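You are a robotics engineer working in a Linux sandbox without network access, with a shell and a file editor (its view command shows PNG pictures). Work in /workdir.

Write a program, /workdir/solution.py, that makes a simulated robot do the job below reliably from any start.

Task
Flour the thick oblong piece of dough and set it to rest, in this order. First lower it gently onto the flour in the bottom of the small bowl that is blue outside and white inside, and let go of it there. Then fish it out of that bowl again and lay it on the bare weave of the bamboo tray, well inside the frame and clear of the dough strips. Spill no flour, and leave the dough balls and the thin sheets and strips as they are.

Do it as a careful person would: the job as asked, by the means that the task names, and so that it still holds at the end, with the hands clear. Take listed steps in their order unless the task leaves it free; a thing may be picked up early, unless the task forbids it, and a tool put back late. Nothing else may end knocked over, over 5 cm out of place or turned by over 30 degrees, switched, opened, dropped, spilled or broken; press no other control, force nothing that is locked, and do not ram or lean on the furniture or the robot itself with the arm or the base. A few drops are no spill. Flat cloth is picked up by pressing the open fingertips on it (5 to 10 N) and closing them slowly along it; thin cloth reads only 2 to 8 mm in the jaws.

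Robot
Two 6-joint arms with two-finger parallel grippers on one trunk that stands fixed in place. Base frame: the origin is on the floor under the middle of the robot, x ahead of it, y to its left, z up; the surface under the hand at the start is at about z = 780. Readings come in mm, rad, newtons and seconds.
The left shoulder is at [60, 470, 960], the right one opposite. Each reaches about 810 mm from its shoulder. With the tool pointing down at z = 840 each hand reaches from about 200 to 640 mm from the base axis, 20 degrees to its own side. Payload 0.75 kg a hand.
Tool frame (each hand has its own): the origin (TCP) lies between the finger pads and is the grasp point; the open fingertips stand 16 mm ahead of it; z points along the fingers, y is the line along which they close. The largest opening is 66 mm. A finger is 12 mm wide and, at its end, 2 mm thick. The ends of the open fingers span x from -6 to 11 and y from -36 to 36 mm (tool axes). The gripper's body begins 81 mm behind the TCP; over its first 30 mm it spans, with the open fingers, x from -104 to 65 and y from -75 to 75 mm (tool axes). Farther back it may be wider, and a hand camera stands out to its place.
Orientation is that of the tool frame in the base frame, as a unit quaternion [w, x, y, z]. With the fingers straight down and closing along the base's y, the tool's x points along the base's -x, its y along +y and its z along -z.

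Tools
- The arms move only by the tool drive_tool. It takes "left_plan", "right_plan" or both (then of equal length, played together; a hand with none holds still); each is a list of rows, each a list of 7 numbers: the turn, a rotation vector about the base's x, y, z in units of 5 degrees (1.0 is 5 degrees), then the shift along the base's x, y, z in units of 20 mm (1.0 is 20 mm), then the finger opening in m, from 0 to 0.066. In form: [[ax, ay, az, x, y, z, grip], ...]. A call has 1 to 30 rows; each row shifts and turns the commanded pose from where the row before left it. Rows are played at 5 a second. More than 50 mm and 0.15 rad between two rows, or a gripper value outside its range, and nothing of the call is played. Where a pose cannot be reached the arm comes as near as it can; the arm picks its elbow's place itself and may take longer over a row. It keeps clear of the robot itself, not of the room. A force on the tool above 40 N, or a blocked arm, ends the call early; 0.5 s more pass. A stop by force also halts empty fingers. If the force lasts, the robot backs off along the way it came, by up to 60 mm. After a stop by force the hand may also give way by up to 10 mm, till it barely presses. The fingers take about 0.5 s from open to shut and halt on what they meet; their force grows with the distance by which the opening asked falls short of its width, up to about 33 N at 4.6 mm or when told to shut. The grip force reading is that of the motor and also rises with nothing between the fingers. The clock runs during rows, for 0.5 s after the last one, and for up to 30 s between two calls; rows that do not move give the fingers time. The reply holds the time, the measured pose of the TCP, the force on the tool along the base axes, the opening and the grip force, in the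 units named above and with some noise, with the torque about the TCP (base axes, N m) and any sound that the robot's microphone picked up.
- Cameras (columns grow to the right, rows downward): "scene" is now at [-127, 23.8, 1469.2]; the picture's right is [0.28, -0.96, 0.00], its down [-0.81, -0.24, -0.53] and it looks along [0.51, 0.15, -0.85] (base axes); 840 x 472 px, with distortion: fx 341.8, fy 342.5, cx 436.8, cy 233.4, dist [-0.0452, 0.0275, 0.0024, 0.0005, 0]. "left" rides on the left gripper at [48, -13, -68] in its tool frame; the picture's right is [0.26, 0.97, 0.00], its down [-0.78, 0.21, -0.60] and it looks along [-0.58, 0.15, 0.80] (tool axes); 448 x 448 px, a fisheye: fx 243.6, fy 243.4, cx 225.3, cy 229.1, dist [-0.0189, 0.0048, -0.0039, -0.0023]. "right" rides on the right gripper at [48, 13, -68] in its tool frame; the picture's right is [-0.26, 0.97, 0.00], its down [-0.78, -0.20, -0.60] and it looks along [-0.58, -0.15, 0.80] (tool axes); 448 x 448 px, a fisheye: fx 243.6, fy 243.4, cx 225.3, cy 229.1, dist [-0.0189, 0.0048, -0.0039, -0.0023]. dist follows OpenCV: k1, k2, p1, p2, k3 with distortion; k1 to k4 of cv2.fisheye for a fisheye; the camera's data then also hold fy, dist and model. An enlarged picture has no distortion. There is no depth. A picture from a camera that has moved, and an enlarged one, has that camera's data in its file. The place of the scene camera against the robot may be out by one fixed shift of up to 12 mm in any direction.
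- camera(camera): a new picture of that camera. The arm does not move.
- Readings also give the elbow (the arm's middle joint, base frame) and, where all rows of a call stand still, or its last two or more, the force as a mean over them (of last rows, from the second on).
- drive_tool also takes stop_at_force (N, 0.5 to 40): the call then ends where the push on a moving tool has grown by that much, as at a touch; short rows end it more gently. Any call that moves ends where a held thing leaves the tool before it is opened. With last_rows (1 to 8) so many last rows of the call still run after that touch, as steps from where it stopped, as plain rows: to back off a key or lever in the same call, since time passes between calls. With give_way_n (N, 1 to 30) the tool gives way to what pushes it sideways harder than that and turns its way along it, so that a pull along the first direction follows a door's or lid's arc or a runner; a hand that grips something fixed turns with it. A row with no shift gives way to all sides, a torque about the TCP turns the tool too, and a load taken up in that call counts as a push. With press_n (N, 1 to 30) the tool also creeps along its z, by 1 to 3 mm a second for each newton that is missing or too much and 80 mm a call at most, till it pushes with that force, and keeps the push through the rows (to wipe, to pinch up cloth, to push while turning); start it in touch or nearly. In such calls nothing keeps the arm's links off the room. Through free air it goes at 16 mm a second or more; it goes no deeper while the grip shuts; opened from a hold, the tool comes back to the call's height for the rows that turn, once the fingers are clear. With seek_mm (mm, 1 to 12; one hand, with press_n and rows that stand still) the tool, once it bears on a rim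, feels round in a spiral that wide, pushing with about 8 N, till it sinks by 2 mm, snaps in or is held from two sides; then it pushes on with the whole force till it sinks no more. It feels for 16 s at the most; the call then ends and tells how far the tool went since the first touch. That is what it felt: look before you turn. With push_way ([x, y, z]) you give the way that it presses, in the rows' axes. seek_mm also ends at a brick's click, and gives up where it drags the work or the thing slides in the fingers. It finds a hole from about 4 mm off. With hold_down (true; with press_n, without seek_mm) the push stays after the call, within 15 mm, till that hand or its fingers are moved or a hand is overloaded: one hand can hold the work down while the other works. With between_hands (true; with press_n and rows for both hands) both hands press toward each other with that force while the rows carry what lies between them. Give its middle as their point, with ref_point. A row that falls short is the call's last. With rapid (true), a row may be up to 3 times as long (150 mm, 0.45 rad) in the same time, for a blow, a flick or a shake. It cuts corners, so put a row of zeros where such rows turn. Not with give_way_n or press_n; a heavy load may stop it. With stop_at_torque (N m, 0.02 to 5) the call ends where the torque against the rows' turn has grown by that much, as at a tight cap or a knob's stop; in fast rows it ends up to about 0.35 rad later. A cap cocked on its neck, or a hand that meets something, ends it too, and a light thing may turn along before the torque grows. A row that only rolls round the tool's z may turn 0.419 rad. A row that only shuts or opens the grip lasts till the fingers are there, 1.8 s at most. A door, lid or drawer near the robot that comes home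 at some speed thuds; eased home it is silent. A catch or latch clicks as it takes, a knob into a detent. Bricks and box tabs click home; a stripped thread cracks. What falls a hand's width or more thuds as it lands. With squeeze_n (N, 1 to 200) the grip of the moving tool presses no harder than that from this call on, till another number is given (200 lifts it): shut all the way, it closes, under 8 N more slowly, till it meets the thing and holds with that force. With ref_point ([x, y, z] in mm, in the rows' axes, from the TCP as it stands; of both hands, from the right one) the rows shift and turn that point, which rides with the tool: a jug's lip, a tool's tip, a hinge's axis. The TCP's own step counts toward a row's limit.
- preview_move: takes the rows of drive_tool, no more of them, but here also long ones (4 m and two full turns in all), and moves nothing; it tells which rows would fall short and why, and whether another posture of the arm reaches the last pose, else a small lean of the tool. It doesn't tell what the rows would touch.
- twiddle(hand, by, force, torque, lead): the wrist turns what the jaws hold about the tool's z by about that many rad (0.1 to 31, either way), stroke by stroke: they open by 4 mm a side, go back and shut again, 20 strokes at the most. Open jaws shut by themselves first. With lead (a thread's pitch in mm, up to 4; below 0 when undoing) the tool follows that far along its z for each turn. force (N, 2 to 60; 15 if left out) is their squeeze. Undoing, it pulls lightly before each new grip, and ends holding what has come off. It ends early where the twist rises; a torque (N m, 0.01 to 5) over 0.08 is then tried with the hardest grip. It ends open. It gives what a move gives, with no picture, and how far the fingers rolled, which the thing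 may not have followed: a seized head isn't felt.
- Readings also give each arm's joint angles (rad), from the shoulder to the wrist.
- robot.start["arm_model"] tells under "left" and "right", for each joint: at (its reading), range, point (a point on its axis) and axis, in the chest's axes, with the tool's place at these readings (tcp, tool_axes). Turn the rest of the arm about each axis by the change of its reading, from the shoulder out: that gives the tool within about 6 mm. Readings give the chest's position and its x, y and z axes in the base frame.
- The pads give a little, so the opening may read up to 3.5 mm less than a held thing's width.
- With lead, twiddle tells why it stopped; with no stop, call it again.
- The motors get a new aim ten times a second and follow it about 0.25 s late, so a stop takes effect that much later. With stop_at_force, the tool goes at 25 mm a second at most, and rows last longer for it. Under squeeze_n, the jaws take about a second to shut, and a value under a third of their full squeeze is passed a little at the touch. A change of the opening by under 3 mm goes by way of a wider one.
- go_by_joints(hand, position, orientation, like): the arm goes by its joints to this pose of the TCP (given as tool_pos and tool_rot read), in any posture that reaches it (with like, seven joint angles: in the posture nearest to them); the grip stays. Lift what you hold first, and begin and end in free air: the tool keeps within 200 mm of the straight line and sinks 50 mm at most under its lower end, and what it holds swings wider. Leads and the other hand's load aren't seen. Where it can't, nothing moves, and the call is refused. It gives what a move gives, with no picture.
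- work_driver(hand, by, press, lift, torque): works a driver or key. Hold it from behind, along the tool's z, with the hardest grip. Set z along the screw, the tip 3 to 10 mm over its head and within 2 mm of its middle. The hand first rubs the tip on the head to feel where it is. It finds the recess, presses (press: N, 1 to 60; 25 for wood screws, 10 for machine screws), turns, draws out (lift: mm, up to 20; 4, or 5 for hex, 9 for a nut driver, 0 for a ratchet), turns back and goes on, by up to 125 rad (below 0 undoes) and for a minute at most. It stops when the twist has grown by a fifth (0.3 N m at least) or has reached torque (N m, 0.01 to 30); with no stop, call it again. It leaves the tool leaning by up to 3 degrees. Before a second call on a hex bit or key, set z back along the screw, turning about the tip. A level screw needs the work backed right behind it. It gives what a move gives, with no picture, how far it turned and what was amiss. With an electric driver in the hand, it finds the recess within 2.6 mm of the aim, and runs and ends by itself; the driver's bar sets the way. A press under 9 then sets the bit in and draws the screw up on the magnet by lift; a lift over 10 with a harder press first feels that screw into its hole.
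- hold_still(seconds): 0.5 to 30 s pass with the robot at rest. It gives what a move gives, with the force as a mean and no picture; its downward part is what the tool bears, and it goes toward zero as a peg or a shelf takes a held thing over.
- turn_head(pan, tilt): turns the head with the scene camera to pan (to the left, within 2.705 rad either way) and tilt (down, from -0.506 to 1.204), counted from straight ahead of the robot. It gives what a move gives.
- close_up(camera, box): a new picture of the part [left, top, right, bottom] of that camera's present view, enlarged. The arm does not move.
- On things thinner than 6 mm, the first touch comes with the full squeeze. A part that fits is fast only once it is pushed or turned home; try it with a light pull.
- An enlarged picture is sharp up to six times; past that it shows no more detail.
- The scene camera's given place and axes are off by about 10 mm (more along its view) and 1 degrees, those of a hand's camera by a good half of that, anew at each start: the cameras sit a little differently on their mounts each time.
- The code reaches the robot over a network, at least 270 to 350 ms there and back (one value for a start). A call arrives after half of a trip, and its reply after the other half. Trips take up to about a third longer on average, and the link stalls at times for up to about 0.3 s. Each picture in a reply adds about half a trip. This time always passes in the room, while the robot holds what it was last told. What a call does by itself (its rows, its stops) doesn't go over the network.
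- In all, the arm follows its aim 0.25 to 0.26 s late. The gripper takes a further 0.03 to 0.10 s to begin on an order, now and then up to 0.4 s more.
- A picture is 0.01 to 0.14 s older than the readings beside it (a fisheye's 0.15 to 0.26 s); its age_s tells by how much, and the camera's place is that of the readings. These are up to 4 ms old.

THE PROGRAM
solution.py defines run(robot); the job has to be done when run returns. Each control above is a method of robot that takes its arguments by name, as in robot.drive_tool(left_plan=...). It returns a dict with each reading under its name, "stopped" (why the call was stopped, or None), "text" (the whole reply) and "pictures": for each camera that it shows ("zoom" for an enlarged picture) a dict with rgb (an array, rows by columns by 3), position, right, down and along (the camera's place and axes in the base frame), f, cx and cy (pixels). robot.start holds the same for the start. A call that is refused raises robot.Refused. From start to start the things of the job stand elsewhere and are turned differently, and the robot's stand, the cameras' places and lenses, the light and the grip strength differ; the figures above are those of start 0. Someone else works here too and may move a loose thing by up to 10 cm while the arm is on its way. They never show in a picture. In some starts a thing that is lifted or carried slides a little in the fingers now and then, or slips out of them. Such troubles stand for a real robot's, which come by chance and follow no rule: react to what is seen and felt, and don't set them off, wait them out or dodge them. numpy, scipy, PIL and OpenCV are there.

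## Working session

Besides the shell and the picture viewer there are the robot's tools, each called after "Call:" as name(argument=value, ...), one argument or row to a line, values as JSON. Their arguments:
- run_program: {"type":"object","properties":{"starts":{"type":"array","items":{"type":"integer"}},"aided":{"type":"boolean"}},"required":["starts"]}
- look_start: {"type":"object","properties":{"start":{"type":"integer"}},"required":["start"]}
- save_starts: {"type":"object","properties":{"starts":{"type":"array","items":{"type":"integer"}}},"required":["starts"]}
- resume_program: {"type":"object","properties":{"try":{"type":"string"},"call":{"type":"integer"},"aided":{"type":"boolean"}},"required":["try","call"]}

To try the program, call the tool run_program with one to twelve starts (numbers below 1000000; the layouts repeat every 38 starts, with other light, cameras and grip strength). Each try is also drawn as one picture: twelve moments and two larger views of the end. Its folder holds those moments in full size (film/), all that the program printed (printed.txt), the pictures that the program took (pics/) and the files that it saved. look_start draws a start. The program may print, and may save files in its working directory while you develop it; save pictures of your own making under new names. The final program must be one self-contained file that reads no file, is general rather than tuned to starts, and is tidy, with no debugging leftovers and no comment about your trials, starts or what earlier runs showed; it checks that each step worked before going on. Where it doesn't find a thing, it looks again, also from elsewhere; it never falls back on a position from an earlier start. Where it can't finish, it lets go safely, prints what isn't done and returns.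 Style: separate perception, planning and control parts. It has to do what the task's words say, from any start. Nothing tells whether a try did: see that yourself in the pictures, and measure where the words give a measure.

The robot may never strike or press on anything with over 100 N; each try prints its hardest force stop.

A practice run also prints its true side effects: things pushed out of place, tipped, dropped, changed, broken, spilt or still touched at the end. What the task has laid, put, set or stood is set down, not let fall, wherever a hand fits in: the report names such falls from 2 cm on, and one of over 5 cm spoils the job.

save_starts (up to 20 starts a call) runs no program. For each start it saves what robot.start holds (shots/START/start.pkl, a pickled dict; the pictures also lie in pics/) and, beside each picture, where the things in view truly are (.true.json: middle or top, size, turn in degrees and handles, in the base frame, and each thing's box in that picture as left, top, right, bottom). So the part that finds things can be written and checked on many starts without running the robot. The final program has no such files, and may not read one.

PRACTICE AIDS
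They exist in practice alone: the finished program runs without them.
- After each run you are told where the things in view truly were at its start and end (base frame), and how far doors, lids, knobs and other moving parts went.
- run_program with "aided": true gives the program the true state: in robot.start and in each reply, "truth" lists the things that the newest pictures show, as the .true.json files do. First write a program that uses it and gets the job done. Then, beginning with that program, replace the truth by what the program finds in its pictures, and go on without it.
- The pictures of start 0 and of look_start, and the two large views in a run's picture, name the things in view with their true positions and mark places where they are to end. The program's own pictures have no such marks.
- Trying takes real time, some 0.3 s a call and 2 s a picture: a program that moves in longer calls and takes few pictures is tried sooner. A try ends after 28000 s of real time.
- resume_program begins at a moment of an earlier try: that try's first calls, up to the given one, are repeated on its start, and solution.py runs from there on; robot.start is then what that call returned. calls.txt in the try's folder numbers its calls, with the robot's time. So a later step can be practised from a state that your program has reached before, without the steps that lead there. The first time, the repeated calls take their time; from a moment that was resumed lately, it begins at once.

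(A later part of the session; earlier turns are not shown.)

View /tmp/m.png

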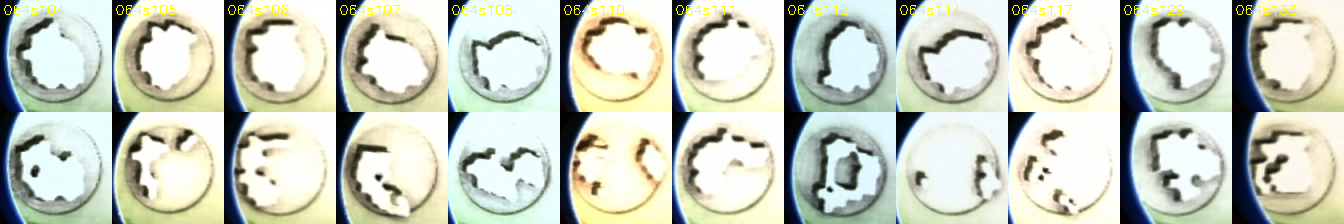

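```bash
cd /workdir && cp -r src /tmp/src_064 && wc -l src/* && cat dev/build.sh && cat src/a_head* src/b_cam* src/c_bowl*
```

```text
  136 src/a_head.py
  194 src/b_cam.py
  100 src/c_bowl.py
  122 src/d_dough.py
   27 src/e_scene.py
  125 src/f_plan.py
  278 src/g_arm.py
  190 src/h_skills.py
  136 src/i_job.py
 1308 total
#!/bin/bash
cd /workdir
if [ "$1" = final ]; then cat src/*.py > solution.py; else cat src/*.py dev/wrap.py > solution.py; fi
python -c "import ast;ast.parse(open('/workdir/solution.py').read())" && wc -l solution.py
"""Flour the thick piece of dough in the small bowl and lay it on the bamboo tray.

Lengths are in mm and angles in rad, in the robot's base frame, unless noted.
"""
from collections import namedtuple
from contextlib import suppress
from itertools import cycle

import cv2
import numpy as np
from scipy import ndimage
from scipy.optimize import least_squares, minimize
from scipy.spatial.transform import Rotation

UP = np.array([0.0, 0.0, 1.0])
TIPS = np.array([0.0, 0.0, 16.0])    # between the fingertips, in the tool's axes
FULL_GAP = 66.0                      # widest opening of the jaws

TABLE_Z = 780.0
TABLE_FRONT = np.array([330.0, 0.0])  # the part of the table between the arms
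RIM_Z = TABLE_Z + 68.0               # the small bowl
RIM_RADIUS = 74.0
BOWL_Z = TABLE_Z + 23.0              # fingertips this high stay out of the flour that the dough rests on
WEAVE_Z = TABLE_Z + 9.0              # the tray
DOUGH_THICKNESS = 9.0
DOUGH_RADIUS = 49.0                  # from its middle to its corners


class Trouble(Exception):
    """A step did not work; the job looks again and goes on from what it sees."""


class Lost(Trouble):
    """The jaws are empty where they should hold the dough."""


# ======================================================================
# Geometry
# ======================================================================

def rotation(vector):
    return cv2.Rodrigues(np.asarray(vector, float))[0]


def rotation_vector(matrix):
    return cv2.Rodrigues(matrix)[0].ravel()


def wrap(angle, period=2 * np.pi):
    return (angle + period / 2) % period - period / 2


def direction(angle):
    return np.array([np.cos(angle), np.sin(angle)])


def bearing(vector):
    return float(np.arctan2(vector[1], vector[0]))


def at_height(xy, z):
    xy = np.asarray(xy, float)[..., :2]
    return np.concatenate([xy, np.full(xy.shape[:-1] + (1,), float(z))], -1)


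def tool_axes(heading, lean=0.0):
    """Fingers down, the tool's x along the heading, and the fingers leaning towards it."""
    return rotation(UP * heading) @ np.diag([1.0, -1.0, -1.0]) @ rotation([0.0, lean, 0.0])


def split_axes(axes):
    """Heading and tilt (a level rotation vector) of a tool that points roughly down."""
    axis = np.cross(-UP, axes[:, 2])
    size = np.linalg.norm(axis)
    tilt = axis * np.arctan2(size, -axes[2, 2]) / max(size, 1e-9)
    return bearing(rotation(-tilt) @ axes[:, 0]), tilt


class Kinematics:
    """One arm's six moving joints, from robot.start["arm_model"]."""

    LEVER = 200.0        # weighs angles against lengths
    RESERVE = 20.0       # the arm stays this much short of full stretch

    def __init__(self, start, side):
        model = start["arm_model"][side]
        chest = np.array(start["chest position"], float)
        axes = np.array(model["axis"], float)
        self.used = np.flatnonzero(np.linalg.norm(axes, axis=1) > 0.5)
        self.axes = axes[self.used] / np.linalg.norm(axes[self.used], axis=1, keepdims=True)
        self.points = np.array(model["point"], float)[self.used] + chest
        self.home = np.array(model["at"], float)[self.used]
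        self.limits = np.array(model["range"], float)[self.used]
        self.home_tcp = np.array(model["tcp"], float) + chest
        self.home_axes = Rotation.from_matrix(np.array(model["tool_axes"]).T).as_matrix()
        self.shoulder, elbow, wrist = self.points[[1, 2, 4]]
        self.reach = np.linalg.norm(elbow - self.shoulder) + np.linalg.norm(wrist - elbow) - self.RESERVE
        self.hand_length = np.linalg.norm(self.home_tcp - wrist) + TIPS[2]

    def spare_reach(self, tips, axes):
        return self.reach - np.linalg.norm(tips - self.hand_length * axes[:, 2] - self.shoulder)

    def lean_out(self, tips, axes):
        """The axes, leant away from the shoulder just so far that the fingertips get to their place."""
        pivot = np.cross(tips - self.shoulder, UP)
        step = rotation(0.002 * pivot / np.linalg.norm(pivot))
        for _ in range(400):
            if self.spare_reach(tips, axes) >= 0:
                break
            axes = step @ axes
        return axes

    def forward(self, joints):
        """TCP, tool axes and Jacobian."""
        turn, shift, axes, points = np.eye(3), np.zeros(3), [], []
        for axis, point, angle in zip(self.axes, self.points, joints - self.home):
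            axes.append(turn @ axis)
            points.append(turn @ point + shift)
            step = rotation(axis * angle)
            shift = shift + turn @ (point - step @ point)
            turn = turn @ step
        tcp = turn @ self.home_tcp + shift
        axes = np.array(axes)
        jacobian = np.vstack([np.cross(axes, tcp - np.array(points)).T, axes.T * self.LEVER])
        return tcp, turn @ self.home_axes, jacobian

    def inverse(self, tcp, axes, seed):
        joints = np.array(seed, float)
        for _ in range(40):
            now_tcp, now_axes, jacobian = self.forward(joints)
            miss = np.r_[tcp - now_tcp, self.LEVER * rotation_vector(axes @ now_axes.T)]
            if np.linalg.norm(miss) < 0.05:
                break
            step = np.linalg.solve(jacobian.T @ jacobian + 20 * np.eye(6), jacobian.T @ miss)
            joints = np.clip(joints + step / max(1.0, np.abs(step).max() / 0.3), *self.limits.T)
        return joints

# ======================================================================
# Perception: cameras
# ======================================================================

Shot = namedtuple("Shot", "picture gap loaded")


def camera_pose(picture):
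    axes = np.array([picture["right"], picture["down"], picture["along"]], float).T
    return np.array(picture["position"], float), Rotation.from_matrix(axes).as_matrix()


class View:
    """A picture with the camera that took it."""

    def __init__(self, picture, pose=None):
        self.rgb = np.ascontiguousarray(picture["rgb"], np.uint8)
        self.position, self.axes = pose or camera_pose(picture)
        self.focal = np.array([picture["f"], picture.get("fy", picture["f"])], float)
        self.centre = np.array([picture["cx"], picture["cy"]], float)
        self.fisheye = picture.get("model") == "fisheye"
        self.dist = np.array(picture.get("dist", np.zeros(5)), float)
        self.clear = np.ones(self.rgb.shape[:2], np.uint8)     # pixels that show the room

    def _fisheye_radius(self, angle):
        k, square = self.dist, angle * angle
        return angle * (1 + square * (k[0] + square * (k[1] + square * (k[2] + square * k[3]))))

    def pixels(self, local):
        """Pixels of points given in the camera's own axes."""
        x, y, z = local[..., 0], local[..., 1], local[..., 2]
        if self.fisheye:
            radius = np.hypot(x, y) + 1e-9
            gain = self._fisheye_radius(np.minimum(np.arctan2(radius, z), 1.4)) / radius
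            return np.stack([x * gain, y * gain], -1) * self.focal + self.centre
        k = self.dist
        x, y = (np.clip(v / np.maximum(z, 1e-3), -3, 3) for v in (x, y))
        square = x * x + y * y
        gain = 1 + square * (k[0] + square * (k[1] + square * k[4]))
        u = x * gain + 2 * k[2] * x * y + k[3] * (square + 2 * x * x)
        v = y * gain + 2 * k[3] * x * y + k[2] * (square + 2 * y * y)
        return np.stack([u, v], -1) * self.focal + self.centre

    def project(self, points):
        return self.pixels((np.asarray(points, float) - self.position) @ self.axes)

    def box_around(self, points):
        pixels = self.project(points)
        return [int(v) for v in np.clip([pixels.min(0), pixels.max(0)], 0, self.rgb.shape[1::-1]).ravel()]

    def sample(self, points):
        """Colours at an array of points, and whether each of them is in clear sight."""
        pixels = self.project(points)
        return lookup(self.rgb, pixels), lookup(self.clear, pixels) > 0.99


def lookup(image, pixels):
    """Interpolated values of an image at a two-dimensional array of pixels."""
    pixels = pixels.astype(np.float32)
    return cv2.remap(np.asarray(image, np.float32), pixels[..., 0], pixels[..., 1], cv2.INTER_LINEAR)


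class TopView:
    """A view redrawn on a level plane, with columns along x and rows along y."""

    def __init__(self, view, centre, half, z, step):
        self.step = step
        self.corner = np.asarray(centre, float)[:2] - np.asarray(half, float)
        xs, ys = (np.arange(0, 2 * h, step) for h in np.broadcast_to(half, 2))
        self.xy = np.stack(np.meshgrid(xs, ys), -1) + self.corner
        self.rgb, self.seen = view.sample(at_height(self.xy, z))

    def place(self, pixel):
        return self.corner + self.step * np.asarray(pixel, float)

    def pixel(self, xy):
        return (np.asarray(xy, float) - self.corner) / self.step

    def mask(self, outline):
        return cv2.fillPoly(np.zeros(self.seen.shape, np.uint8), [np.round(self.pixel(outline)).astype(np.int32)], 1) > 0


def log_colour(rgb):
    return np.log(np.asarray(rgb, np.float32) + 8.0)


def disc(radius):
    size = 2 * int(round(radius)) + 1
    return cv2.getStructuringElement(cv2.MORPH_ELLIPSE, (size, size))


class HandCamera:
    """A hand's camera. It learns its true mount from the outline of the fingers."""

    # The outline of a finger near its tip, in the tool's axes; y counts outwards from the pad.
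    OUTLINE = np.array([[11.4, 17.8, -18.0], [5.4, 0.1, 16.0], [-5.4, 0.1, 16.3], [-26.6, 6.0, -42.0]])
    # Rough bodies that hide the room from the camera.
    FINGER_TIP = [(x, y, z) for xs, ys, z in (((-6, 6), (0, 3), 17), ((-24, 14), (4, 25), -32))
                  for x in xs for y in ys]
    FINGER_BASE = [(x, y, z) for x in (-31, 15) for y in (4, 30) for z in (-32, -75)]
    LOAD = at_height(direction(np.arange(12) * np.pi / 6).T * (19, 28) + (27, 0), TIPS[2])
    FIELD = 1.0          # half angle of the useful part of the fisheye

    def __init__(self, picture, tcp, axes):
        self.lens = View(picture)
        self.given_place = axes.T @ (self.lens.position - tcp)
        self.given_axes = axes.T @ self.lens.axes
        self.error = np.zeros(6)         # shift, then turn in degrees, in the tool's axes

    def _mount(self, error):
        return self.given_place + error[:3], rotation(np.radians(error[3:])) @ self.given_axes

    def _pixels(self, points, error):
        place, axes = self._mount(error)
        return self.lens.pixels((points - place) @ axes)

    @staticmethod
    def _both_fingers(points, gap):
        points = np.asarray(points, float) + [0.0, gap / 2, 0.0]
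        return np.array([points, points * [1, -1, 1]])

    def _contrast(self, images, error, shifts, width):
        """Mean contrast across the fingers' outline, for each further shift of the mount."""
        jumps = []
        for image, gap in images:
            corners = self._both_fingers(self.OUTLINE, gap)
            for edge, count in enumerate((14, 6, 20)):
                part = np.linspace(0.08, 0.92, count)[:, None]
                points = corners[:, edge, None] * (1 - part) + corners[:, edge + 1, None] * part
                pixels = self._pixels(points - shifts[:, None, None], error)
                across = np.gradient(pixels, axis=2)[..., ::-1] * [1, -1]
                across *= width / np.linalg.norm(across, axis=-1, keepdims=True)
                sides = [lookup(image, (pixels + s * across).reshape(len(shifts), -1, 2)) for s in (1, -1)]
                jumps.append(np.abs(sides[0] - sides[1]).mean(-1))
        jumps = np.concatenate(jumps, 1)
        return (jumps / (jumps + 0.4)).mean(1)

    def calibrate(self, shots):
        """Fits the mount to pictures that show the fingers before something pale."""
        images = [(cv2.GaussianBlur(log_colour(shot.picture["rgb"]), (0, 0), 0.8), shot.gap) for shot in shots]
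        steps = np.arange(-16.0, 16.1, 1.6)
        shifts = np.stack(np.meshgrid(steps, steps, steps), -1).reshape(-1, 3)
        shifts = shifts[np.linalg.norm(shifts, axis=1) < 19]
        best = shifts[np.argsort(-self._contrast(images, np.zeros(6), shifts, 3.0))[:3]]

        def cost(error):
            return 0.002 * np.sum(error[3:] ** 2) - self._contrast(images, error, np.zeros((1, 3)), 1.3)[0]

        fits = [minimize(cost, np.r_[shift, 0, 0, 0], method="L-BFGS-B", options={"eps": 0.05, "maxiter": 15})
                for shift in best]
        self.error = min(fits, key=lambda fit: fit.fun).x

    def read_pose(self, picture):
        """The fingertips and the tool's axes as they were read with a picture."""
        position, axes = camera_pose(picture)
        axes = axes @ self.given_axes.T
        return position + axes @ (TIPS - self.given_place), axes

    def pose(self, tips, axes):
        """The camera's place and axes for a pose of the fingertips."""
        place, turn = self._mount(self.error)
        return tips + axes @ (place - TIPS), axes @ turn

    def clear_pixels(self, view, gap, loaded):
        """Where a plain or enlarged picture shows the room rather than the hand and its load."""
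        clear = np.zeros(self.lens.clear.shape, np.uint8)
        cv2.circle(clear, tuple(int(c) for c in self.lens.centre), int(self.FIELD * self.lens.focal[0]), 1, -1)
        bodies = [*self._both_fingers(self.FINGER_TIP, gap), *self._both_fingers(self.FINGER_BASE, gap)]
        for points in bodies + [self.LOAD] * loaded:
            points = ((points[:, None] + points[None]) / 2).reshape(-1, 3)
            cv2.fillConvexPoly(clear, cv2.convexHull(self._pixels(points, self.error).astype(np.int32)), 0)
        clear = cv2.erode(clear, disc(2))
        if view.fisheye:
            return clear
        lines = at_height((np.dstack(np.indices(view.clear.shape)[::-1]) - view.centre) / view.focal, 1.0)
        return lookup(clear, self.lens.pixels(lines))


class HandError:
    """How a hand truly lies against its readings: a tilt that swings with the arm, and a height."""

    def __init__(self, shoulder, values=(0.0, 0.0, 0.0, 0.0)):
        self.shoulder = shoulder
        self.tilt, self.lift = np.radians(values[:3]), values[3] * UP

    def _turn(self, tips):
        return rotation(rotation(UP * bearing(tips - self.shoulder)) @ self.tilt)

    def to_true(self, tips, axes):
        return tips + self.lift, self._turn(tips) @ axes

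    def to_read(self, tips, axes):
        return tips - self.lift, self._turn(tips).T @ axes


# ======================================================================
# Perception: the bowl
# ======================================================================

Rim = namedtuple("Rim", "middle points")


def bowl_candidates(view, centre, half):
    """Middles of pale discs as large as the bowl's rim, the clearest first."""
    top = TopView(view, centre, np.asarray(half) + 100.0, RIM_Z, 3.0)
    pale = cv2.GaussianBlur(log_colour(top.rgb.min(-1)), (0, 0), 0.8)
    score, count = np.zeros(pale.shape), np.zeros(pale.shape)
    for angle in np.arange(32) * np.pi / 16:
        shifts = [-np.round(direction(angle)[::-1] * (RIM_RADIUS + d) / top.step).astype(int) for d in (-11, 11)]
        inner, outer = (np.roll(pale, shift, (0, 1)) for shift in shifts)
        seen = np.roll(top.seen, shifts[0], (0, 1)) & np.roll(top.seen, shifts[1], (0, 1))
        score += seen * np.clip(inner - outer, -0.6, 0.6) / 0.6
        count += seen
    score /= np.maximum(count, 8)
    peaks = np.argwhere((score == ndimage.maximum_filter(score, 21)) & (score > 0.55))
    middles = []
    for row, column in sorted(peaks, key=lambda p: -score[tuple(p)]):
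        near = np.linalg.norm(top.xy - top.xy[row, column], axis=-1) < 30
        middle = top.xy[near & (score > score[row, column] - 0.05)].mean(0)
        if all(np.linalg.norm(middle - other) > 30 for other in middles):
            middles.append(middle)
    return middles


def fit_circle(points, middle, radius, scatter):
    def misses(circle):
        return np.linalg.norm(points - circle[:2], axis=1) - circle[2]

    fit = least_squares(misses, np.r_[middle, radius], loss="cauchy", f_scale=scatter)
    return fit.x[:2], fit.x[2], fit.fun


def trace_rim(view, middle):
    """The rim's middle and points on it, or None unless such a circle shows wherever the view is clear."""
    spokes = direction(np.arange(120) * np.pi / 60).T
    radius = RIM_RADIUS
    for span in (16.0, 6.0):
        radii = radius + np.arange(-span, span, 0.25)
        rgb, seen = view.sample(at_height(middle + spokes[:, None] * radii[:, None], RIM_Z))
        seen = ndimage.minimum_filter1d(seen, 13, axis=1)
        fall = -ndimage.gaussian_filter1d(rgb[..., 0], 3.0, axis=1, order=1) * seen
        strength = fall.max(1)
        good = strength > max(1.0, 0.2 * np.percentile(strength, 90))
        if good.sum() < 15:
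            return None
        points = (middle + spokes * radii[fall.argmax(1), None])[good]
        middle, radius, misses = fit_circle(points, middle, radius, span / 8)
    points = points[np.abs(misses) < 2.0]
    if len(points) < max(22, 0.7 * seen[:, len(radii) // 2].sum()) or abs(radius - RIM_RADIUS) > 10:
        return None
    return Rim(middle, at_height(points, RIM_Z))


def is_blue_outside(view, middle):
    angles = bearing(view.position[:2] - middle) + np.linspace(-0.7, 0.7, 20)
    spots = middle + direction(angles).T[:, None] * (RIM_RADIUS + np.arange(0.0, 14.0))[:, None]
    colour = log_colour(view.sample(at_height(spots, RIM_Z))[0])
    return np.median((colour[..., 2] - colour[..., 0]).max(1)) > 0.15


def find_rims(view, centre, half):
    return filter(None, (trace_rim(view, middle) for middle in bowl_candidates(view, centre, half)))


def find_rim(view, near):
    """The bowl's rim in a view from above, or None."""
    return max(find_rims(view, near, 110.0), key=lambda rim: len(rim.points), default=None)


def find_bowl(view, centre, half):
    """The middle of the blue and white bowl in a view from the side, or None."""
    return next((rim.middle for rim in find_rims(view, centre, half)
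                 if len(rim.points) > 80 and is_blue_outside(view, rim.middle)), None)


def fit_hand_error(camera, shoulder, sightings, middle):
    """The hand's error that makes one level circle of all sightings of the rim, its middle and the misfit.

    A sighting is a picture with the lines of sight to the rim, in the camera's axes.
    """
    poses = [camera.read_pose(picture) for picture, _ in sightings]

    def misses(values):
        error, parts = HandError(shoulder, values), []
        for pose, (_, lines) in zip(poses, sightings):
            position, axes = camera.pose(*error.to_true(*pose))
            lines = lines @ axes.T
            points = position + lines * (RIM_Z - position[2]) / lines[:, 2:]
            parts.append(np.linalg.norm(points[:, :2] - values[4:], axis=1) - RIM_RADIUS)
        return np.concatenate(parts)

    fit = least_squares(misses, np.r_[np.zeros(4), middle], loss="soft_l1", f_scale=0.4)
    return HandError(shoulder, fit.x), fit.x[4:], np.sqrt(np.mean(fit.fun ** 2))
```

```bash
cd /workdir && cat src/d_dough* src/e_scene*
```

```text
# ======================================================================
# Perception: the dough, the tray and the table
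# ======================================================================

Dough = namedtuple("Dough", "outline bowl")     # with the middle of the bowl that it lies in, or None

GLARE = 225.0        # colours this bright may be washed out


def warmth(rgb):
    """Redness against blue and green, weighed so that shade hardly changes it."""
    return log_colour(rgb) @ np.array([1.7, -0.7, -1.0], np.float32)


def sharp_outlines(top, feature, areas, contrast):
    """Level lines of a feature that enclose a fitting area, each with its sharpness from 0 to 1."""
    steepness = np.hypot(*np.gradient(feature))
    steepness = steepness / (steepness + contrast)
    in_sight = cv2.erode(top.seen.astype(np.uint8), disc(3), borderValue=0) > 0
    if not in_sight.any():
        return
    for level in np.linspace(*np.percentile(feature[in_sight], [1, 99.9]), 24)[1:-1]:
        mask = cv2.morphologyEx(((feature > level) & top.seen).astype(np.uint8), cv2.MORPH_OPEN, disc(2))
        for contour in cv2.findContours(mask, cv2.RETR_LIST, cv2.CHAIN_APPROX_NONE)[0]:
            if areas[0] < cv2.contourArea(contour) * top.step ** 2 < areas[1]:
                columns, rows = contour[:, 0].T
                sharpness = np.where(in_sight[rows, columns], steepness[rows, columns], 0.3)
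                yield contour, float(np.sort(sharpness)[:len(rows) * 2 // 3].mean())


def filled(top, contour):
    return cv2.drawContours(np.zeros(top.seen.shape, np.uint8), [contour], -1, 1, cv2.FILLED) > 0


def box_sides(top, contour):
    return np.sort(cv2.minAreaRect(contour)[1]) * top.step


def middle_of(outline):
    moments = cv2.moments((outline - outline[0]).astype(np.float32))
    return outline[0] + np.array([moments["m10"], moments["m01"]]) / moments["m00"]


def dough_candidates(top):
    """Scores and outlines of pale yellow patches as large as the dough, flat or pinched."""
    rgb = cv2.GaussianBlur(top.rgb, (0, 0), 1.2)
    colour = log_colour(rgb)
    yellow = np.minimum(rgb[..., 0], rgb[..., 1]) - rgb[..., 2]
    unlike_wood = colour[..., 1] - 0.75 * colour[..., 0]
    for feature, contrast in ((np.sqrt(rgb[..., 1]), 0.5), (yellow, 8.0), (unlike_wood, 0.04)):
        for contour, sharpness in sharp_outlines(top, feature, (1800, 5600), contrast):
            width, length = box_sides(top, contour)
            area = cv2.contourArea(contour) * top.step ** 2
            if width < 38 or length > 120 or area < 0.4 * width * length:
                continue
            red, green, blue = np.median(colour[filled(top, contour)], axis=0)
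            yellowish = green - blue > 0.08 and red - blue > 0.05 and green - red > -0.15 and green > np.log(60)
            if yellowish or min(red, green) > log_colour(GLARE):
                yield sharpness * min(1.0, area / 2500), top.place(contour[:, 0])


def find_dough(top, least, centres, radius):
    """The dough on open ground near one of the centres, or None if nothing scores that much."""
    found = [(score, Dough(outline, None)) for score, outline in dough_candidates(top)
             if score > least and np.linalg.norm(middle_of(outline) - centres, axis=1).min() < radius]
    return max(found, key=lambda item: item[0], default=(0.0, None))[1]


def find_dough_in_bowl(view, bowl):
    """What is yellower than the bowl's wall, or None. Parts in glaring light may be missing."""
    top = TopView(view, bowl, RIM_RADIUS, BOWL_Z, 1.0)
    at_rim = top.xy + (view.position[:2] - top.xy) * (RIM_Z - BOWL_Z) / (view.position[2] - BOWL_Z)
    inside = top.seen & (np.linalg.norm(at_rim - bowl, axis=-1) < RIM_RADIUS - 8)
    radius = np.linalg.norm(top.xy - bowl, axis=-1)
    bottom, wall = inside & (radius < 55), inside & (radius > 55) & (radius < RIM_RADIUS - 6)
    if bottom.sum() < 2000 or wall.sum() < 300:
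        return None
    feature = warmth(cv2.GaussianBlur(top.rgb, (0, 0), 1.0))
    plain, yellowest = np.percentile(feature[wall], 85), np.percentile(feature[bottom], 97)
    mask = (bottom & (feature > plain + max(0.07, 0.22 * (yellowest - plain)))).astype(np.uint8)
    mask = cv2.morphologyEx(cv2.morphologyEx(mask, cv2.MORPH_OPEN, disc(2)), cv2.MORPH_CLOSE, disc(4))
    contours = cv2.findContours(mask, cv2.RETR_EXTERNAL, cv2.CHAIN_APPROX_NONE)[0]
    contour = max(contours, key=cv2.contourArea, default=None)
    if contour is None or np.sum(mask[filled(top, contour)]) < 500 or yellowest - plain < 0.15:
        return None
    return Dough(top.place(contour[:, 0]), bowl)


def find_weave(top):
    """The outline of the tray's bare weave, which leaves out the frame and the strips, or None."""
    rgb = cv2.GaussianBlur(top.rgb, (0, 0), 2.0)
    found = []
    for contour, sharpness in sharp_outlines(top, warmth(rgb), (70000, 160000), 0.04):
        width, length = box_sides(top, contour)
        pale = np.median(rgb[filled(top, contour), 0]) > np.median(rgb[top.seen, 0])
        if pale and 280 < width < 380 and 300 < length < 460:
            found.append((sharpness, top.place(contour[:, 0])))
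    return max(found, key=lambda item: item[0], default=(0.0, None))[1]


def bare_table(top):
    """Where the dark wood of the table shows."""
    green = cv2.GaussianBlur(top.rgb[..., 1], (0, 0), 2.0)
    front = top.seen & (np.abs(top.xy - TABLE_FRONT) < (80, 300)).all(-1)
    return top.seen & (green < 1.6 * np.median(green[front]) + 8)


def lies_as_before(before, now, outline):
    """Whether the weave shows the same pattern in two views, where the arm does not hide it."""
    tops = [TopView(view, middle_of(outline), 220.0, WEAVE_Z, 2.0) for view in (before, now)]
    a, b = (ndimage.gaussian_laplace(log_colour(top.rgb[..., 0]), 1.5) for top in tops)
    ab, aa, bb = (ndimage.gaussian_filter(product, 8.0) for product in (a * b, a * a, b * b))
    inside = ndimage.binary_erosion(tops[0].mask(outline), iterations=10)
    return np.mean((ab > 0.6 * np.sqrt(aa * bb))[inside]) > 0.2


def depth_inside(outline, points):
    """How far each point lies inside an outline; negative outside."""
    polygon = cv2.approxPolyDP(outline.astype(np.float32), 1.5, True)
    return np.array([cv2.pointPolygonTest(polygon, (float(x), float(y)), True) for x, y in points])


class Scene:
    """What one picture of the head camera shows of the table."""

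    CENTRE = np.array([600.0, 130.0])
    HALF = np.array([480.0, 650.0])

    def __init__(self, view):
        self.view = view
        self.top = TopView(view, self.CENTRE, self.HALF, TABLE_Z + DOUGH_THICKNESS, 2.0)
        self.bowl = find_bowl(view, TABLE_FRONT, (300.0, 500.0))
        self.weave = find_weave(self.top)
        self.complete = self.bowl is not None and self.weave is not None

    def dough(self, shoulders, expected):
        """The dough, looked for wherever a hand could get to, or None."""
        in_bowl = find_dough_in_bowl(self.view, self.bowl)
        if in_bowl is not None and expected is not None and np.linalg.norm(expected - self.bowl) < 150:
            return in_bowl
        in_the_open = find_dough(self.top, 0.45, shoulders[:, :2], 750.0)
        return in_bowl if in_the_open is None else in_the_open

    def free_room(self, dough):
        """A map of the distance to things other than the table, the tray and the dough itself."""
        free = bare_table(self.top) | (np.linalg.norm(self.top.xy - dough, axis=-1) < DOUGH_RADIUS + 10)
        return ndimage.distance_transform_edt(free) * self.top.step
```

```bash
cd /workdir && cat src/f_plan* src/g_arm*
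```

```text
# ======================================================================
# Planning
# ======================================================================

Grasp = namedtuple("Grasp", "place yaw width")
Site = namedtuple("Site", "place z in_bowl")

OPEN_LEAN = np.radians(30.0)     # the most that the fingers lean on open ground
BOWL_LEAN = np.radians(20.0)     # and in the bowl, where more would bring the hand onto the rim
LEAN_SLACK = np.radians(6.0)     # allowed on top where a close look moves the goal


def site_at(scene, place):
    if np.linalg.norm(place - scene.bowl) < 50:
        return Site(scene.bowl, BOWL_Z, True)
    on_tray = depth_inside(cv2.convexHull(np.float32(scene.weave)), [place])[0] > 0
    return Site(place, WEAVE_Z if on_tray else TABLE_Z, False)


def posture(arm, site, yaw):
    """Axes and least lean of a hand whose level jaws close across the yaw."""
    tips = at_height(site.place, site.z)
    middle = outward_yaw(arm, site.place) + np.pi
    heading = middle + wrap(yaw - middle, np.pi)
    for lean in np.radians(np.arange(0.0, 45.0, 0.5)):
        axes = tool_axes(heading, -lean)
        if arm.spare_reach(tips, axes) >= 0:
            break
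    return axes, lean


def outward_yaw(arm, place):
    return bearing(place - arm.shoulder[:2])


def lean_at(arm, site, yaw=None):
    return posture(arm, site, outward_yaw(arm, site.place) if yaw is None else yaw)[1]


def can_work_at(arm, site, yaw=None):
    return lean_at(arm, site, yaw) <= (BOWL_LEAN if site.in_bowl else OPEN_LEAN)


def yaw_for(arms, site):
    """The way to lay the dough so that each of the arms that can work there does so with little lean."""
    arms = [arm for arm in arms if can_work_at(arm, site)] or arms[:1]

    def cost(yaw):
        turns = [wrap(yaw - outward_yaw(arm, site.place), np.pi) for arm in arms]
        return max(lean_at(arm, site, yaw) for arm in arms) + 0.02 * np.sum(np.square(turns))

    return min(np.radians(np.arange(0.0, 180.0, 5.0)), key=cost)


def span_across(outline, place, yaw, band):
    """The dough's two edges along the closing line, within a band about that line."""
    along, across = ((outline - place) @ np.array([direction(yaw), direction(yaw + np.pi / 2)]).T).T
    across = across[np.abs(along) < band]
    return (across.min(), across.max()) if len(across) else (-FULL_GAP, FULL_GAP)


def centred_grasp(outline, place, yaw, band):
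    low, high = span_across(outline, place, yaw, band)
    return Grasp(place + direction(yaw + np.pi / 2) * (low + high) / 2, yaw, high - low)


def plan_grasp(dough):
    """Across the dough where it is narrowest near its middle; in a bowl, across its length at the deepest place."""
    outline, bowl = dough
    middle = middle_of(outline)
    if bowl is not None:
        moments = cv2.moments(cv2.convexHull((outline - middle).astype(np.float32)))
        yaw = bearing((moments["mu20"] - moments["mu02"], 2 * moments["mu11"])) / 2
        shift = 0.7 * (bowl - middle) @ direction(yaw)
        return centred_grasp(outline, middle + shift * direction(yaw), yaw, 8.0)
    grasps = [centred_grasp(outline, middle + shift * direction(yaw), yaw, 8.0)
              for yaw in np.radians(np.arange(0.0, 180.0, 2.0)) for shift in np.arange(-12.0, 12.1, 2.0)]
    return min(grasps, key=lambda grasp: grasp.width + 0.03 * np.sum((grasp.place - middle) ** 2))


def grid(centre, half, step):
    xs, ys = (np.arange(-h, h + 1, step) for h in np.broadcast_to(half, 2))
    return np.stack(np.meshgrid(xs, ys), -1).reshape(-1, 2) + centre


def overreach(arm, places):
    return np.maximum(0.0, np.linalg.norm(places - arm.shoulder[:2], axis=-1) - arm.kinematics.reach + 10)


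def tray_site(arms, weave):
    """A place on the bare weave, far from the frame and the strips and in easy reach."""
    places = grid(middle_of(weave), 220.0, 8.0)
    room = depth_inside(weave, places)
    strain = np.min([overreach(arm, places) for arm in arms], axis=0)
    score = np.minimum(room, 90 + 0.4 * (room - 90)) - 0.004 * strain ** 2
    return Site(places[np.argmax(score)], WEAVE_Z, False)


def relay_site(arms, scene, dough):
    """Bare table where one hand can leave the dough for the other."""
    places = grid(TABLE_FRONT + (50.0, 0.0), (70.0, 200.0), 8.0)
    room = lookup(scene.free_room(dough), scene.top.pixel(places)[None])[0]
    room = np.minimum(room, np.linalg.norm(places - scene.bowl, axis=1) - RIM_RADIUS - 15)
    score = np.minimum(room, 75 + 0.1 * (room - 75)) - sum(0.002 * overreach(arm, places) ** 2 for arm in arms)
    return Site(places[np.argmax(score)], TABLE_Z, False)


def detour(scene, start, goal):
    """A point to pass on the way, so that the load stays over the table and the tray."""
    top = scene.top
    free = bare_table(top) | (np.linalg.norm(top.xy - start, axis=-1) < DOUGH_RADIUS + 10)
    free |= ndimage.distance_transform_edt(~top.mask(scene.weave)) * top.step < 50
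    sight = at_height(scene.bowl, RIM_Z) - scene.view.position
    behind_bowl = scene.bowl + sight[:2] * (TABLE_Z - RIM_Z) / sight[2]
    free |= np.linalg.norm(top.xy - behind_bowl, axis=-1) < RIM_RADIUS + 22
    room = ndimage.distance_transform_edt(free) * top.step
    points = grid((start + goal) / 2, np.abs(goal - start) / 2, 15.0)
    cost = 0.0
    for end in (start, goal):
        leg = np.linspace(end, points, 20)
        crowding = np.maximum(0.0, 1 - lookup(room, top.pixel(leg)) / 90).mean(0)
        cost = cost + np.linalg.norm(points - end, axis=1) * (1 + 4 * crowding)
    return points[np.argmin(cost)]


# ======================================================================
# Control: the arms and the head
# ======================================================================

class Link:
    """The robot with its newest readings."""

    def __init__(self, robot):
        self.robot = robot
        self.readings = robot.start

    def call(self, name, **arguments):
        try:
            reply = getattr(self.robot, name)(**arguments)
        except self.robot.Refused as refusal:
            raise Trouble(f"{name} was refused: {refusal}") from refusal
        if "left_tool_pos" in reply:
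            self.readings = reply
        return reply

    def picture(self, camera, box=None):
        if box is None:
            return self.call("camera", camera=camera)["pictures"][camera]
        return self.call("close_up", camera=camera, box=box)["pictures"]["zoom"]


class Arm:
    """Brings the fingertips to true poses, allowing for the play that friction gives the joints."""

    PLAY = np.array([0.006, 0.042, 0.018, 0.009, 0.011, 0.006]) / 2
    ROW_SHIFT = 45.0
    ROW_TURN = 0.14
    MOST_LEAN = np.radians(45.0)
    SLIDING_SQUEEZE = 25.0
    HOLDING_SQUEEZE = 2.0
    HOLDING_GAP = 7.0        # a tighter pinch squeezes a ridge out below the fingertips
    LEAST_GAP = 3.0          # jaws that get this close with no force are empty
    JAW_STEP = 3.6           # a row; the jaws do not follow steps under 3 mm

    def __init__(self, link, side):
        self.link, self.side = link, side
        self.kinematics = Kinematics(link.readings, side)
        self.shoulder = self.kinematics.shoulder
        self.camera = HandCamera(link.readings["pictures"][side], *self._read_tcp())
        self.error = HandError(self.shoulder)
        self.calibrated = False
        self.lead = np.zeros(6)          # how far each joint's aim is ahead of it, within its play
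        self.asked_gap = self.sent_gap = FULL_GAP
        self.holding = False
        self.parked = False

    def _reading(self, name):
        return np.array(self.link.readings[f"{self.side}_{name}"], float)

    def _read_tcp(self):
        return self._reading("tool_pos"), Rotation.from_quat(np.roll(self._reading("tool_rot"), -1)).as_matrix()

    def _joints(self):
        return self.kinematics.inverse(*self._read_tcp(), self._reading("joint angles")[self.kinematics.used])

    @property
    def pose(self):
        tcp, axes = self._read_tcp()
        return self.error.to_true(tcp + axes @ TIPS, axes)

    @property
    def tips(self):
        return self.pose[0]

    @property
    def gap(self):
        return float(np.clip(self._reading("finger_gap"), 0.0, FULL_GAP))

    @property
    def slack(self):
        """Whether the jaws have closed as far as asked and press on nothing."""
        return self.gap < self.asked_gap + 1 and self._reading("finger_force") < 0.45

    def spare_reach(self, tips, axes):
        return self.kinematics.spare_reach(*self.error.to_read(tips, axes))

    def shoot(self, box=None):
        return Shot(self.link.picture(self.side, box), self.gap, self.holding)

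    def view(self, shot, error=None):
        pose = (error or self.error).to_true(*self.camera.read_pose(shot.picture))
        view = View(shot.picture, self.camera.pose(*pose))
        view.clear = self.camera.clear_pixels(view, shot.gap, shot.loaded)
        return view

    def _path(self, tips, axes, step):
        """TCP poses, as they should read, along a straight line; the wrist rolls within its range."""
        ends = []
        for place, turn in (self.pose, (tips, axes)):
            heading, tilt = split_axes(turn)
            middle = bearing(place - self.shoulder) + np.pi
            ends.append(np.r_[place, tilt, middle + wrap(heading - middle)])
        change = ends[1] - ends[0]
        count = int(max(np.linalg.norm(change[:3]) / step, np.linalg.norm(change[3:]) / 0.1)) + 1
        for state in np.linspace(*ends, count + 1)[1:]:
            place, turn = self.error.to_read(state[:3], rotation(state[3:6]) @ tool_axes(state[6]))
            turn = self.kinematics.lean_out(place, turn)
            yield place - turn @ TIPS, turn

    def _rows(self, shift, turn=np.zeros(3)):
        count = int(max(np.linalg.norm(shift) / self.ROW_SHIFT, np.linalg.norm(turn) / self.ROW_TURN)) + 1
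        return [np.r_[np.degrees(turn) / 5, shift / 20] / count] * count

    def _with_jaws(self, rows):
        """The rows with an opening that goes slowly to the asked one, and more rows where that takes longer."""
        count = max(1, int(abs(self.asked_gap - self.sent_gap) / self.JAW_STEP))
        rows = rows + [np.zeros(6)] * (count - len(rows))
        gaps = np.interp(np.arange(len(rows)) + 1, [0, count], [self.sent_gap, self.asked_gap])
        return np.c_[rows, gaps / 1000].tolist()

    def _is_harmless(self, stop):
        """Dough that yields is reported as having left the jaws, and a stretched arm's friction as a level force."""
        stretched = self.spare_reach(*self.pose) < 15 and abs(self._reading("force")[2]) < 15
        return "left the tool" in stop or ("force" in stop and stretched)

    def _drive(self, rows):
        """Plays the rows. False if they were cut short with nothing amiss."""
        rows, jaw_range = self._with_jaws(rows), sorted((self.sent_gap, self.asked_gap))
        squeeze = self.HOLDING_SQUEEZE if self.holding else self.SLIDING_SQUEEZE
        options = {} if self.sent_gap == self.asked_gap else {"squeeze_n": squeeze}
        self.sent_gap, self.parked = self.asked_gap, False
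        for first in range(0, len(rows), 30):
            plan = {f"{self.side}_plan": rows[first:first + 30]}
            stop = self.link.call("drive_tool", **plan, **options)["stopped"]
            if stop:
                self.link.call("hold_still", seconds=0.5)
                self.lead, self.sent_gap = np.zeros(6), np.clip(self.gap, *jaw_range)
            if stop and not self._is_harmless(stop):
                raise Trouble(f"the {self.side} arm {stop}")
            tightened = self.holding and self._tighten_if_slack()
            if stop or tightened:
                return False
        return True

    def _tighten_if_slack(self):
        if self.slack:
            self.link.call("hold_still", seconds=0.5)
        if not self.slack:
            return False
        if self.asked_gap == self.LEAST_GAP:
            self.holding = False
            raise Lost(f"the {self.side} hand has lost the dough")
        self.asked_gap = self.LEAST_GAP
        self._drive([np.zeros(6)] * 4)
        return True

    def _go(self, tips, axes, step):
        kinematics = self.kinematics
        (tcp, turn), joints = self._read_tcp(), self._joints()
        lead, run, rows = self.lead, np.zeros(6), []
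        ahead = kinematics.forward(joints)[2] @ lead
        rest = joints
        for next_tcp, next_turn in self._path(tips, axes, step):
            joints = kinematics.inverse(next_tcp, next_turn, joints)
            change = np.where(np.abs(joints - rest) > 0.0008 + 0.1 * self.PLAY, joints - rest, 0.0)
            rest = rest + change
            run = np.where(change * run < 0, 0.0, run) + change
            lead = np.where(change != 0, np.sign(change) * self.PLAY, lead)
            next_ahead = kinematics.forward(joints)[2] @ lead
            extra = next_ahead - ahead
            rows += self._rows(next_tcp - tcp + extra[:3],
                               rotation_vector(next_turn @ turn.T) + extra[3:] / kinematics.LEVER)
            tcp, turn, ahead = next_tcp, next_turn, next_ahead
        if not self._drive(rows):
            return False
        short = joints - self._joints()
        dragged = np.abs(run) > np.abs(short) + 0.002
        self.lead = np.where(dragged, lead, np.clip(lead + short, -self.PLAY, self.PLAY))
        return True

    def move(self, tips, axes, step=30.0):
        """Goes straight to a pose, by about `step` a row, leaning out where the arm is too short."""
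        if -self.kinematics.lean_out(tips, axes)[2, 2] < np.cos(self.MOST_LEAN):
            raise Trouble(f"the place is too far for the {self.side} hand")
        if not any(self._go(tips, axes, step) for _ in range(3)) or np.linalg.norm(self.tips - tips) > 45:
            raise Trouble(f"the {self.side} hand did not get to its place")

    def rise(self, z, step=15.0):
        tips, axes = self.pose
        if tips[2] < z - 3:
            self.move(at_height(tips, z), axes, step)

    def _work_jaws(self, gap):
        self.asked_gap = gap
        if not any(self._drive([]) or abs(self.gap - gap) < 3 for _ in range(4)):
            raise Trouble(f"the {self.side} hand's jaws do not move")

    def grip(self, gap, z=None):
        """Slides the fingers together to the gap, then pinches lightly, rising to z meanwhile if that is given."""
        self._work_jaws(gap)
        self.asked_gap, self.holding = self.HOLDING_GAP, True
        if z is None:
            self._drive([])
        else:
            tips, axes = self.pose
            self.move(at_height(tips, z), axes, max(0.3 * (z - tips[2]), 1.0))

    def let_go(self, gap):
        self.holding, self.sent_gap = False, self.gap
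        self._work_jaws(gap)
        if self.gap < gap / 2:
            raise Trouble(f"the {self.side} hand did not open")

    def ease_down(self, z, lowest):
        """Sinks to just above z, then by small steps till the fingertips rest lightly on something.

        Returns whether they did so above the lowest level.
        """
        self.sink(self.tips[2] - z - 3)
        pressed = max(0.0, self.tips[2] - z - 4)
        while pressed < 2.5:
            aim = self.tips[2] - 2.0
            if aim < lowest - 1:
                return False
            self.sink(2.0)
            short = self.tips[2] - aim
            pressed = pressed + short if short > 1.0 else 0.0
        self.sink(1.0 - pressed)
        return True

    def sink_to(self, z):
        """Sinks by small steps to z, unless something bears the hand before."""
        allowed = self.tips[2] - z + 7
        while self.tips[2] > z + 1 and allowed > 0:
            depth = min(4.0, self.tips[2] - z)
            self.sink(depth)
            allowed -= depth

    def sink(self, depth):
        """Lowers the aim straight down, which leaves the joints' play as it is."""
        count = int(abs(depth) / 4) + 1
        self._drive(self._rows(-depth / count * UP) * count)

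    def park(self):
        """Up and aside, out of the head camera's sight of the table."""
        if not self.parked:
            self.rise(RIM_Z + 60)
            place = self.shoulder + [240.0, 90.0 * np.sign(self.shoulder[1]), 80.0]
            self.move(place, tool_axes(np.pi), 40.0)
            self.parked = True


class Head:
    """The head camera. Its aim is trued on a thing whose place a hand has measured."""

    POSES = ((0.1, 0.85), (-0.1, 0.95), (0.3, 0.8))
    WORK_AREA = ((200, 0), (260, -330), (500, -420), (260, 330), (520, 740), (1000, 400))

    def __init__(self, link):
        self.link = link
        self.poses = cycle(self.POSES)
        self.box = None
        self.correction = np.eye(3)

    def look_elsewhere(self):
        pan, tilt = next(self.poses)
        self.link.call("turn_head", pan=pan, tilt=tilt)
        self.box = View(self.link.picture("scene")).box_around(at_height(self.WORK_AREA, TABLE_Z))

    def shoot(self):
        if self.box is None:
            self.look_elsewhere()
        return self.link.picture("scene", self.box)

    def view(self, picture):
        position, axes = camera_pose(picture)
        return View(picture, (position, self.correction @ axes))

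    def true_up(self, view, seen, measured):
        a, b = ((point - view.position) / np.linalg.norm(point - view.position) for point in (seen, measured))
        self.correction = rotation(np.cross(a, b)) @ self.correction
```

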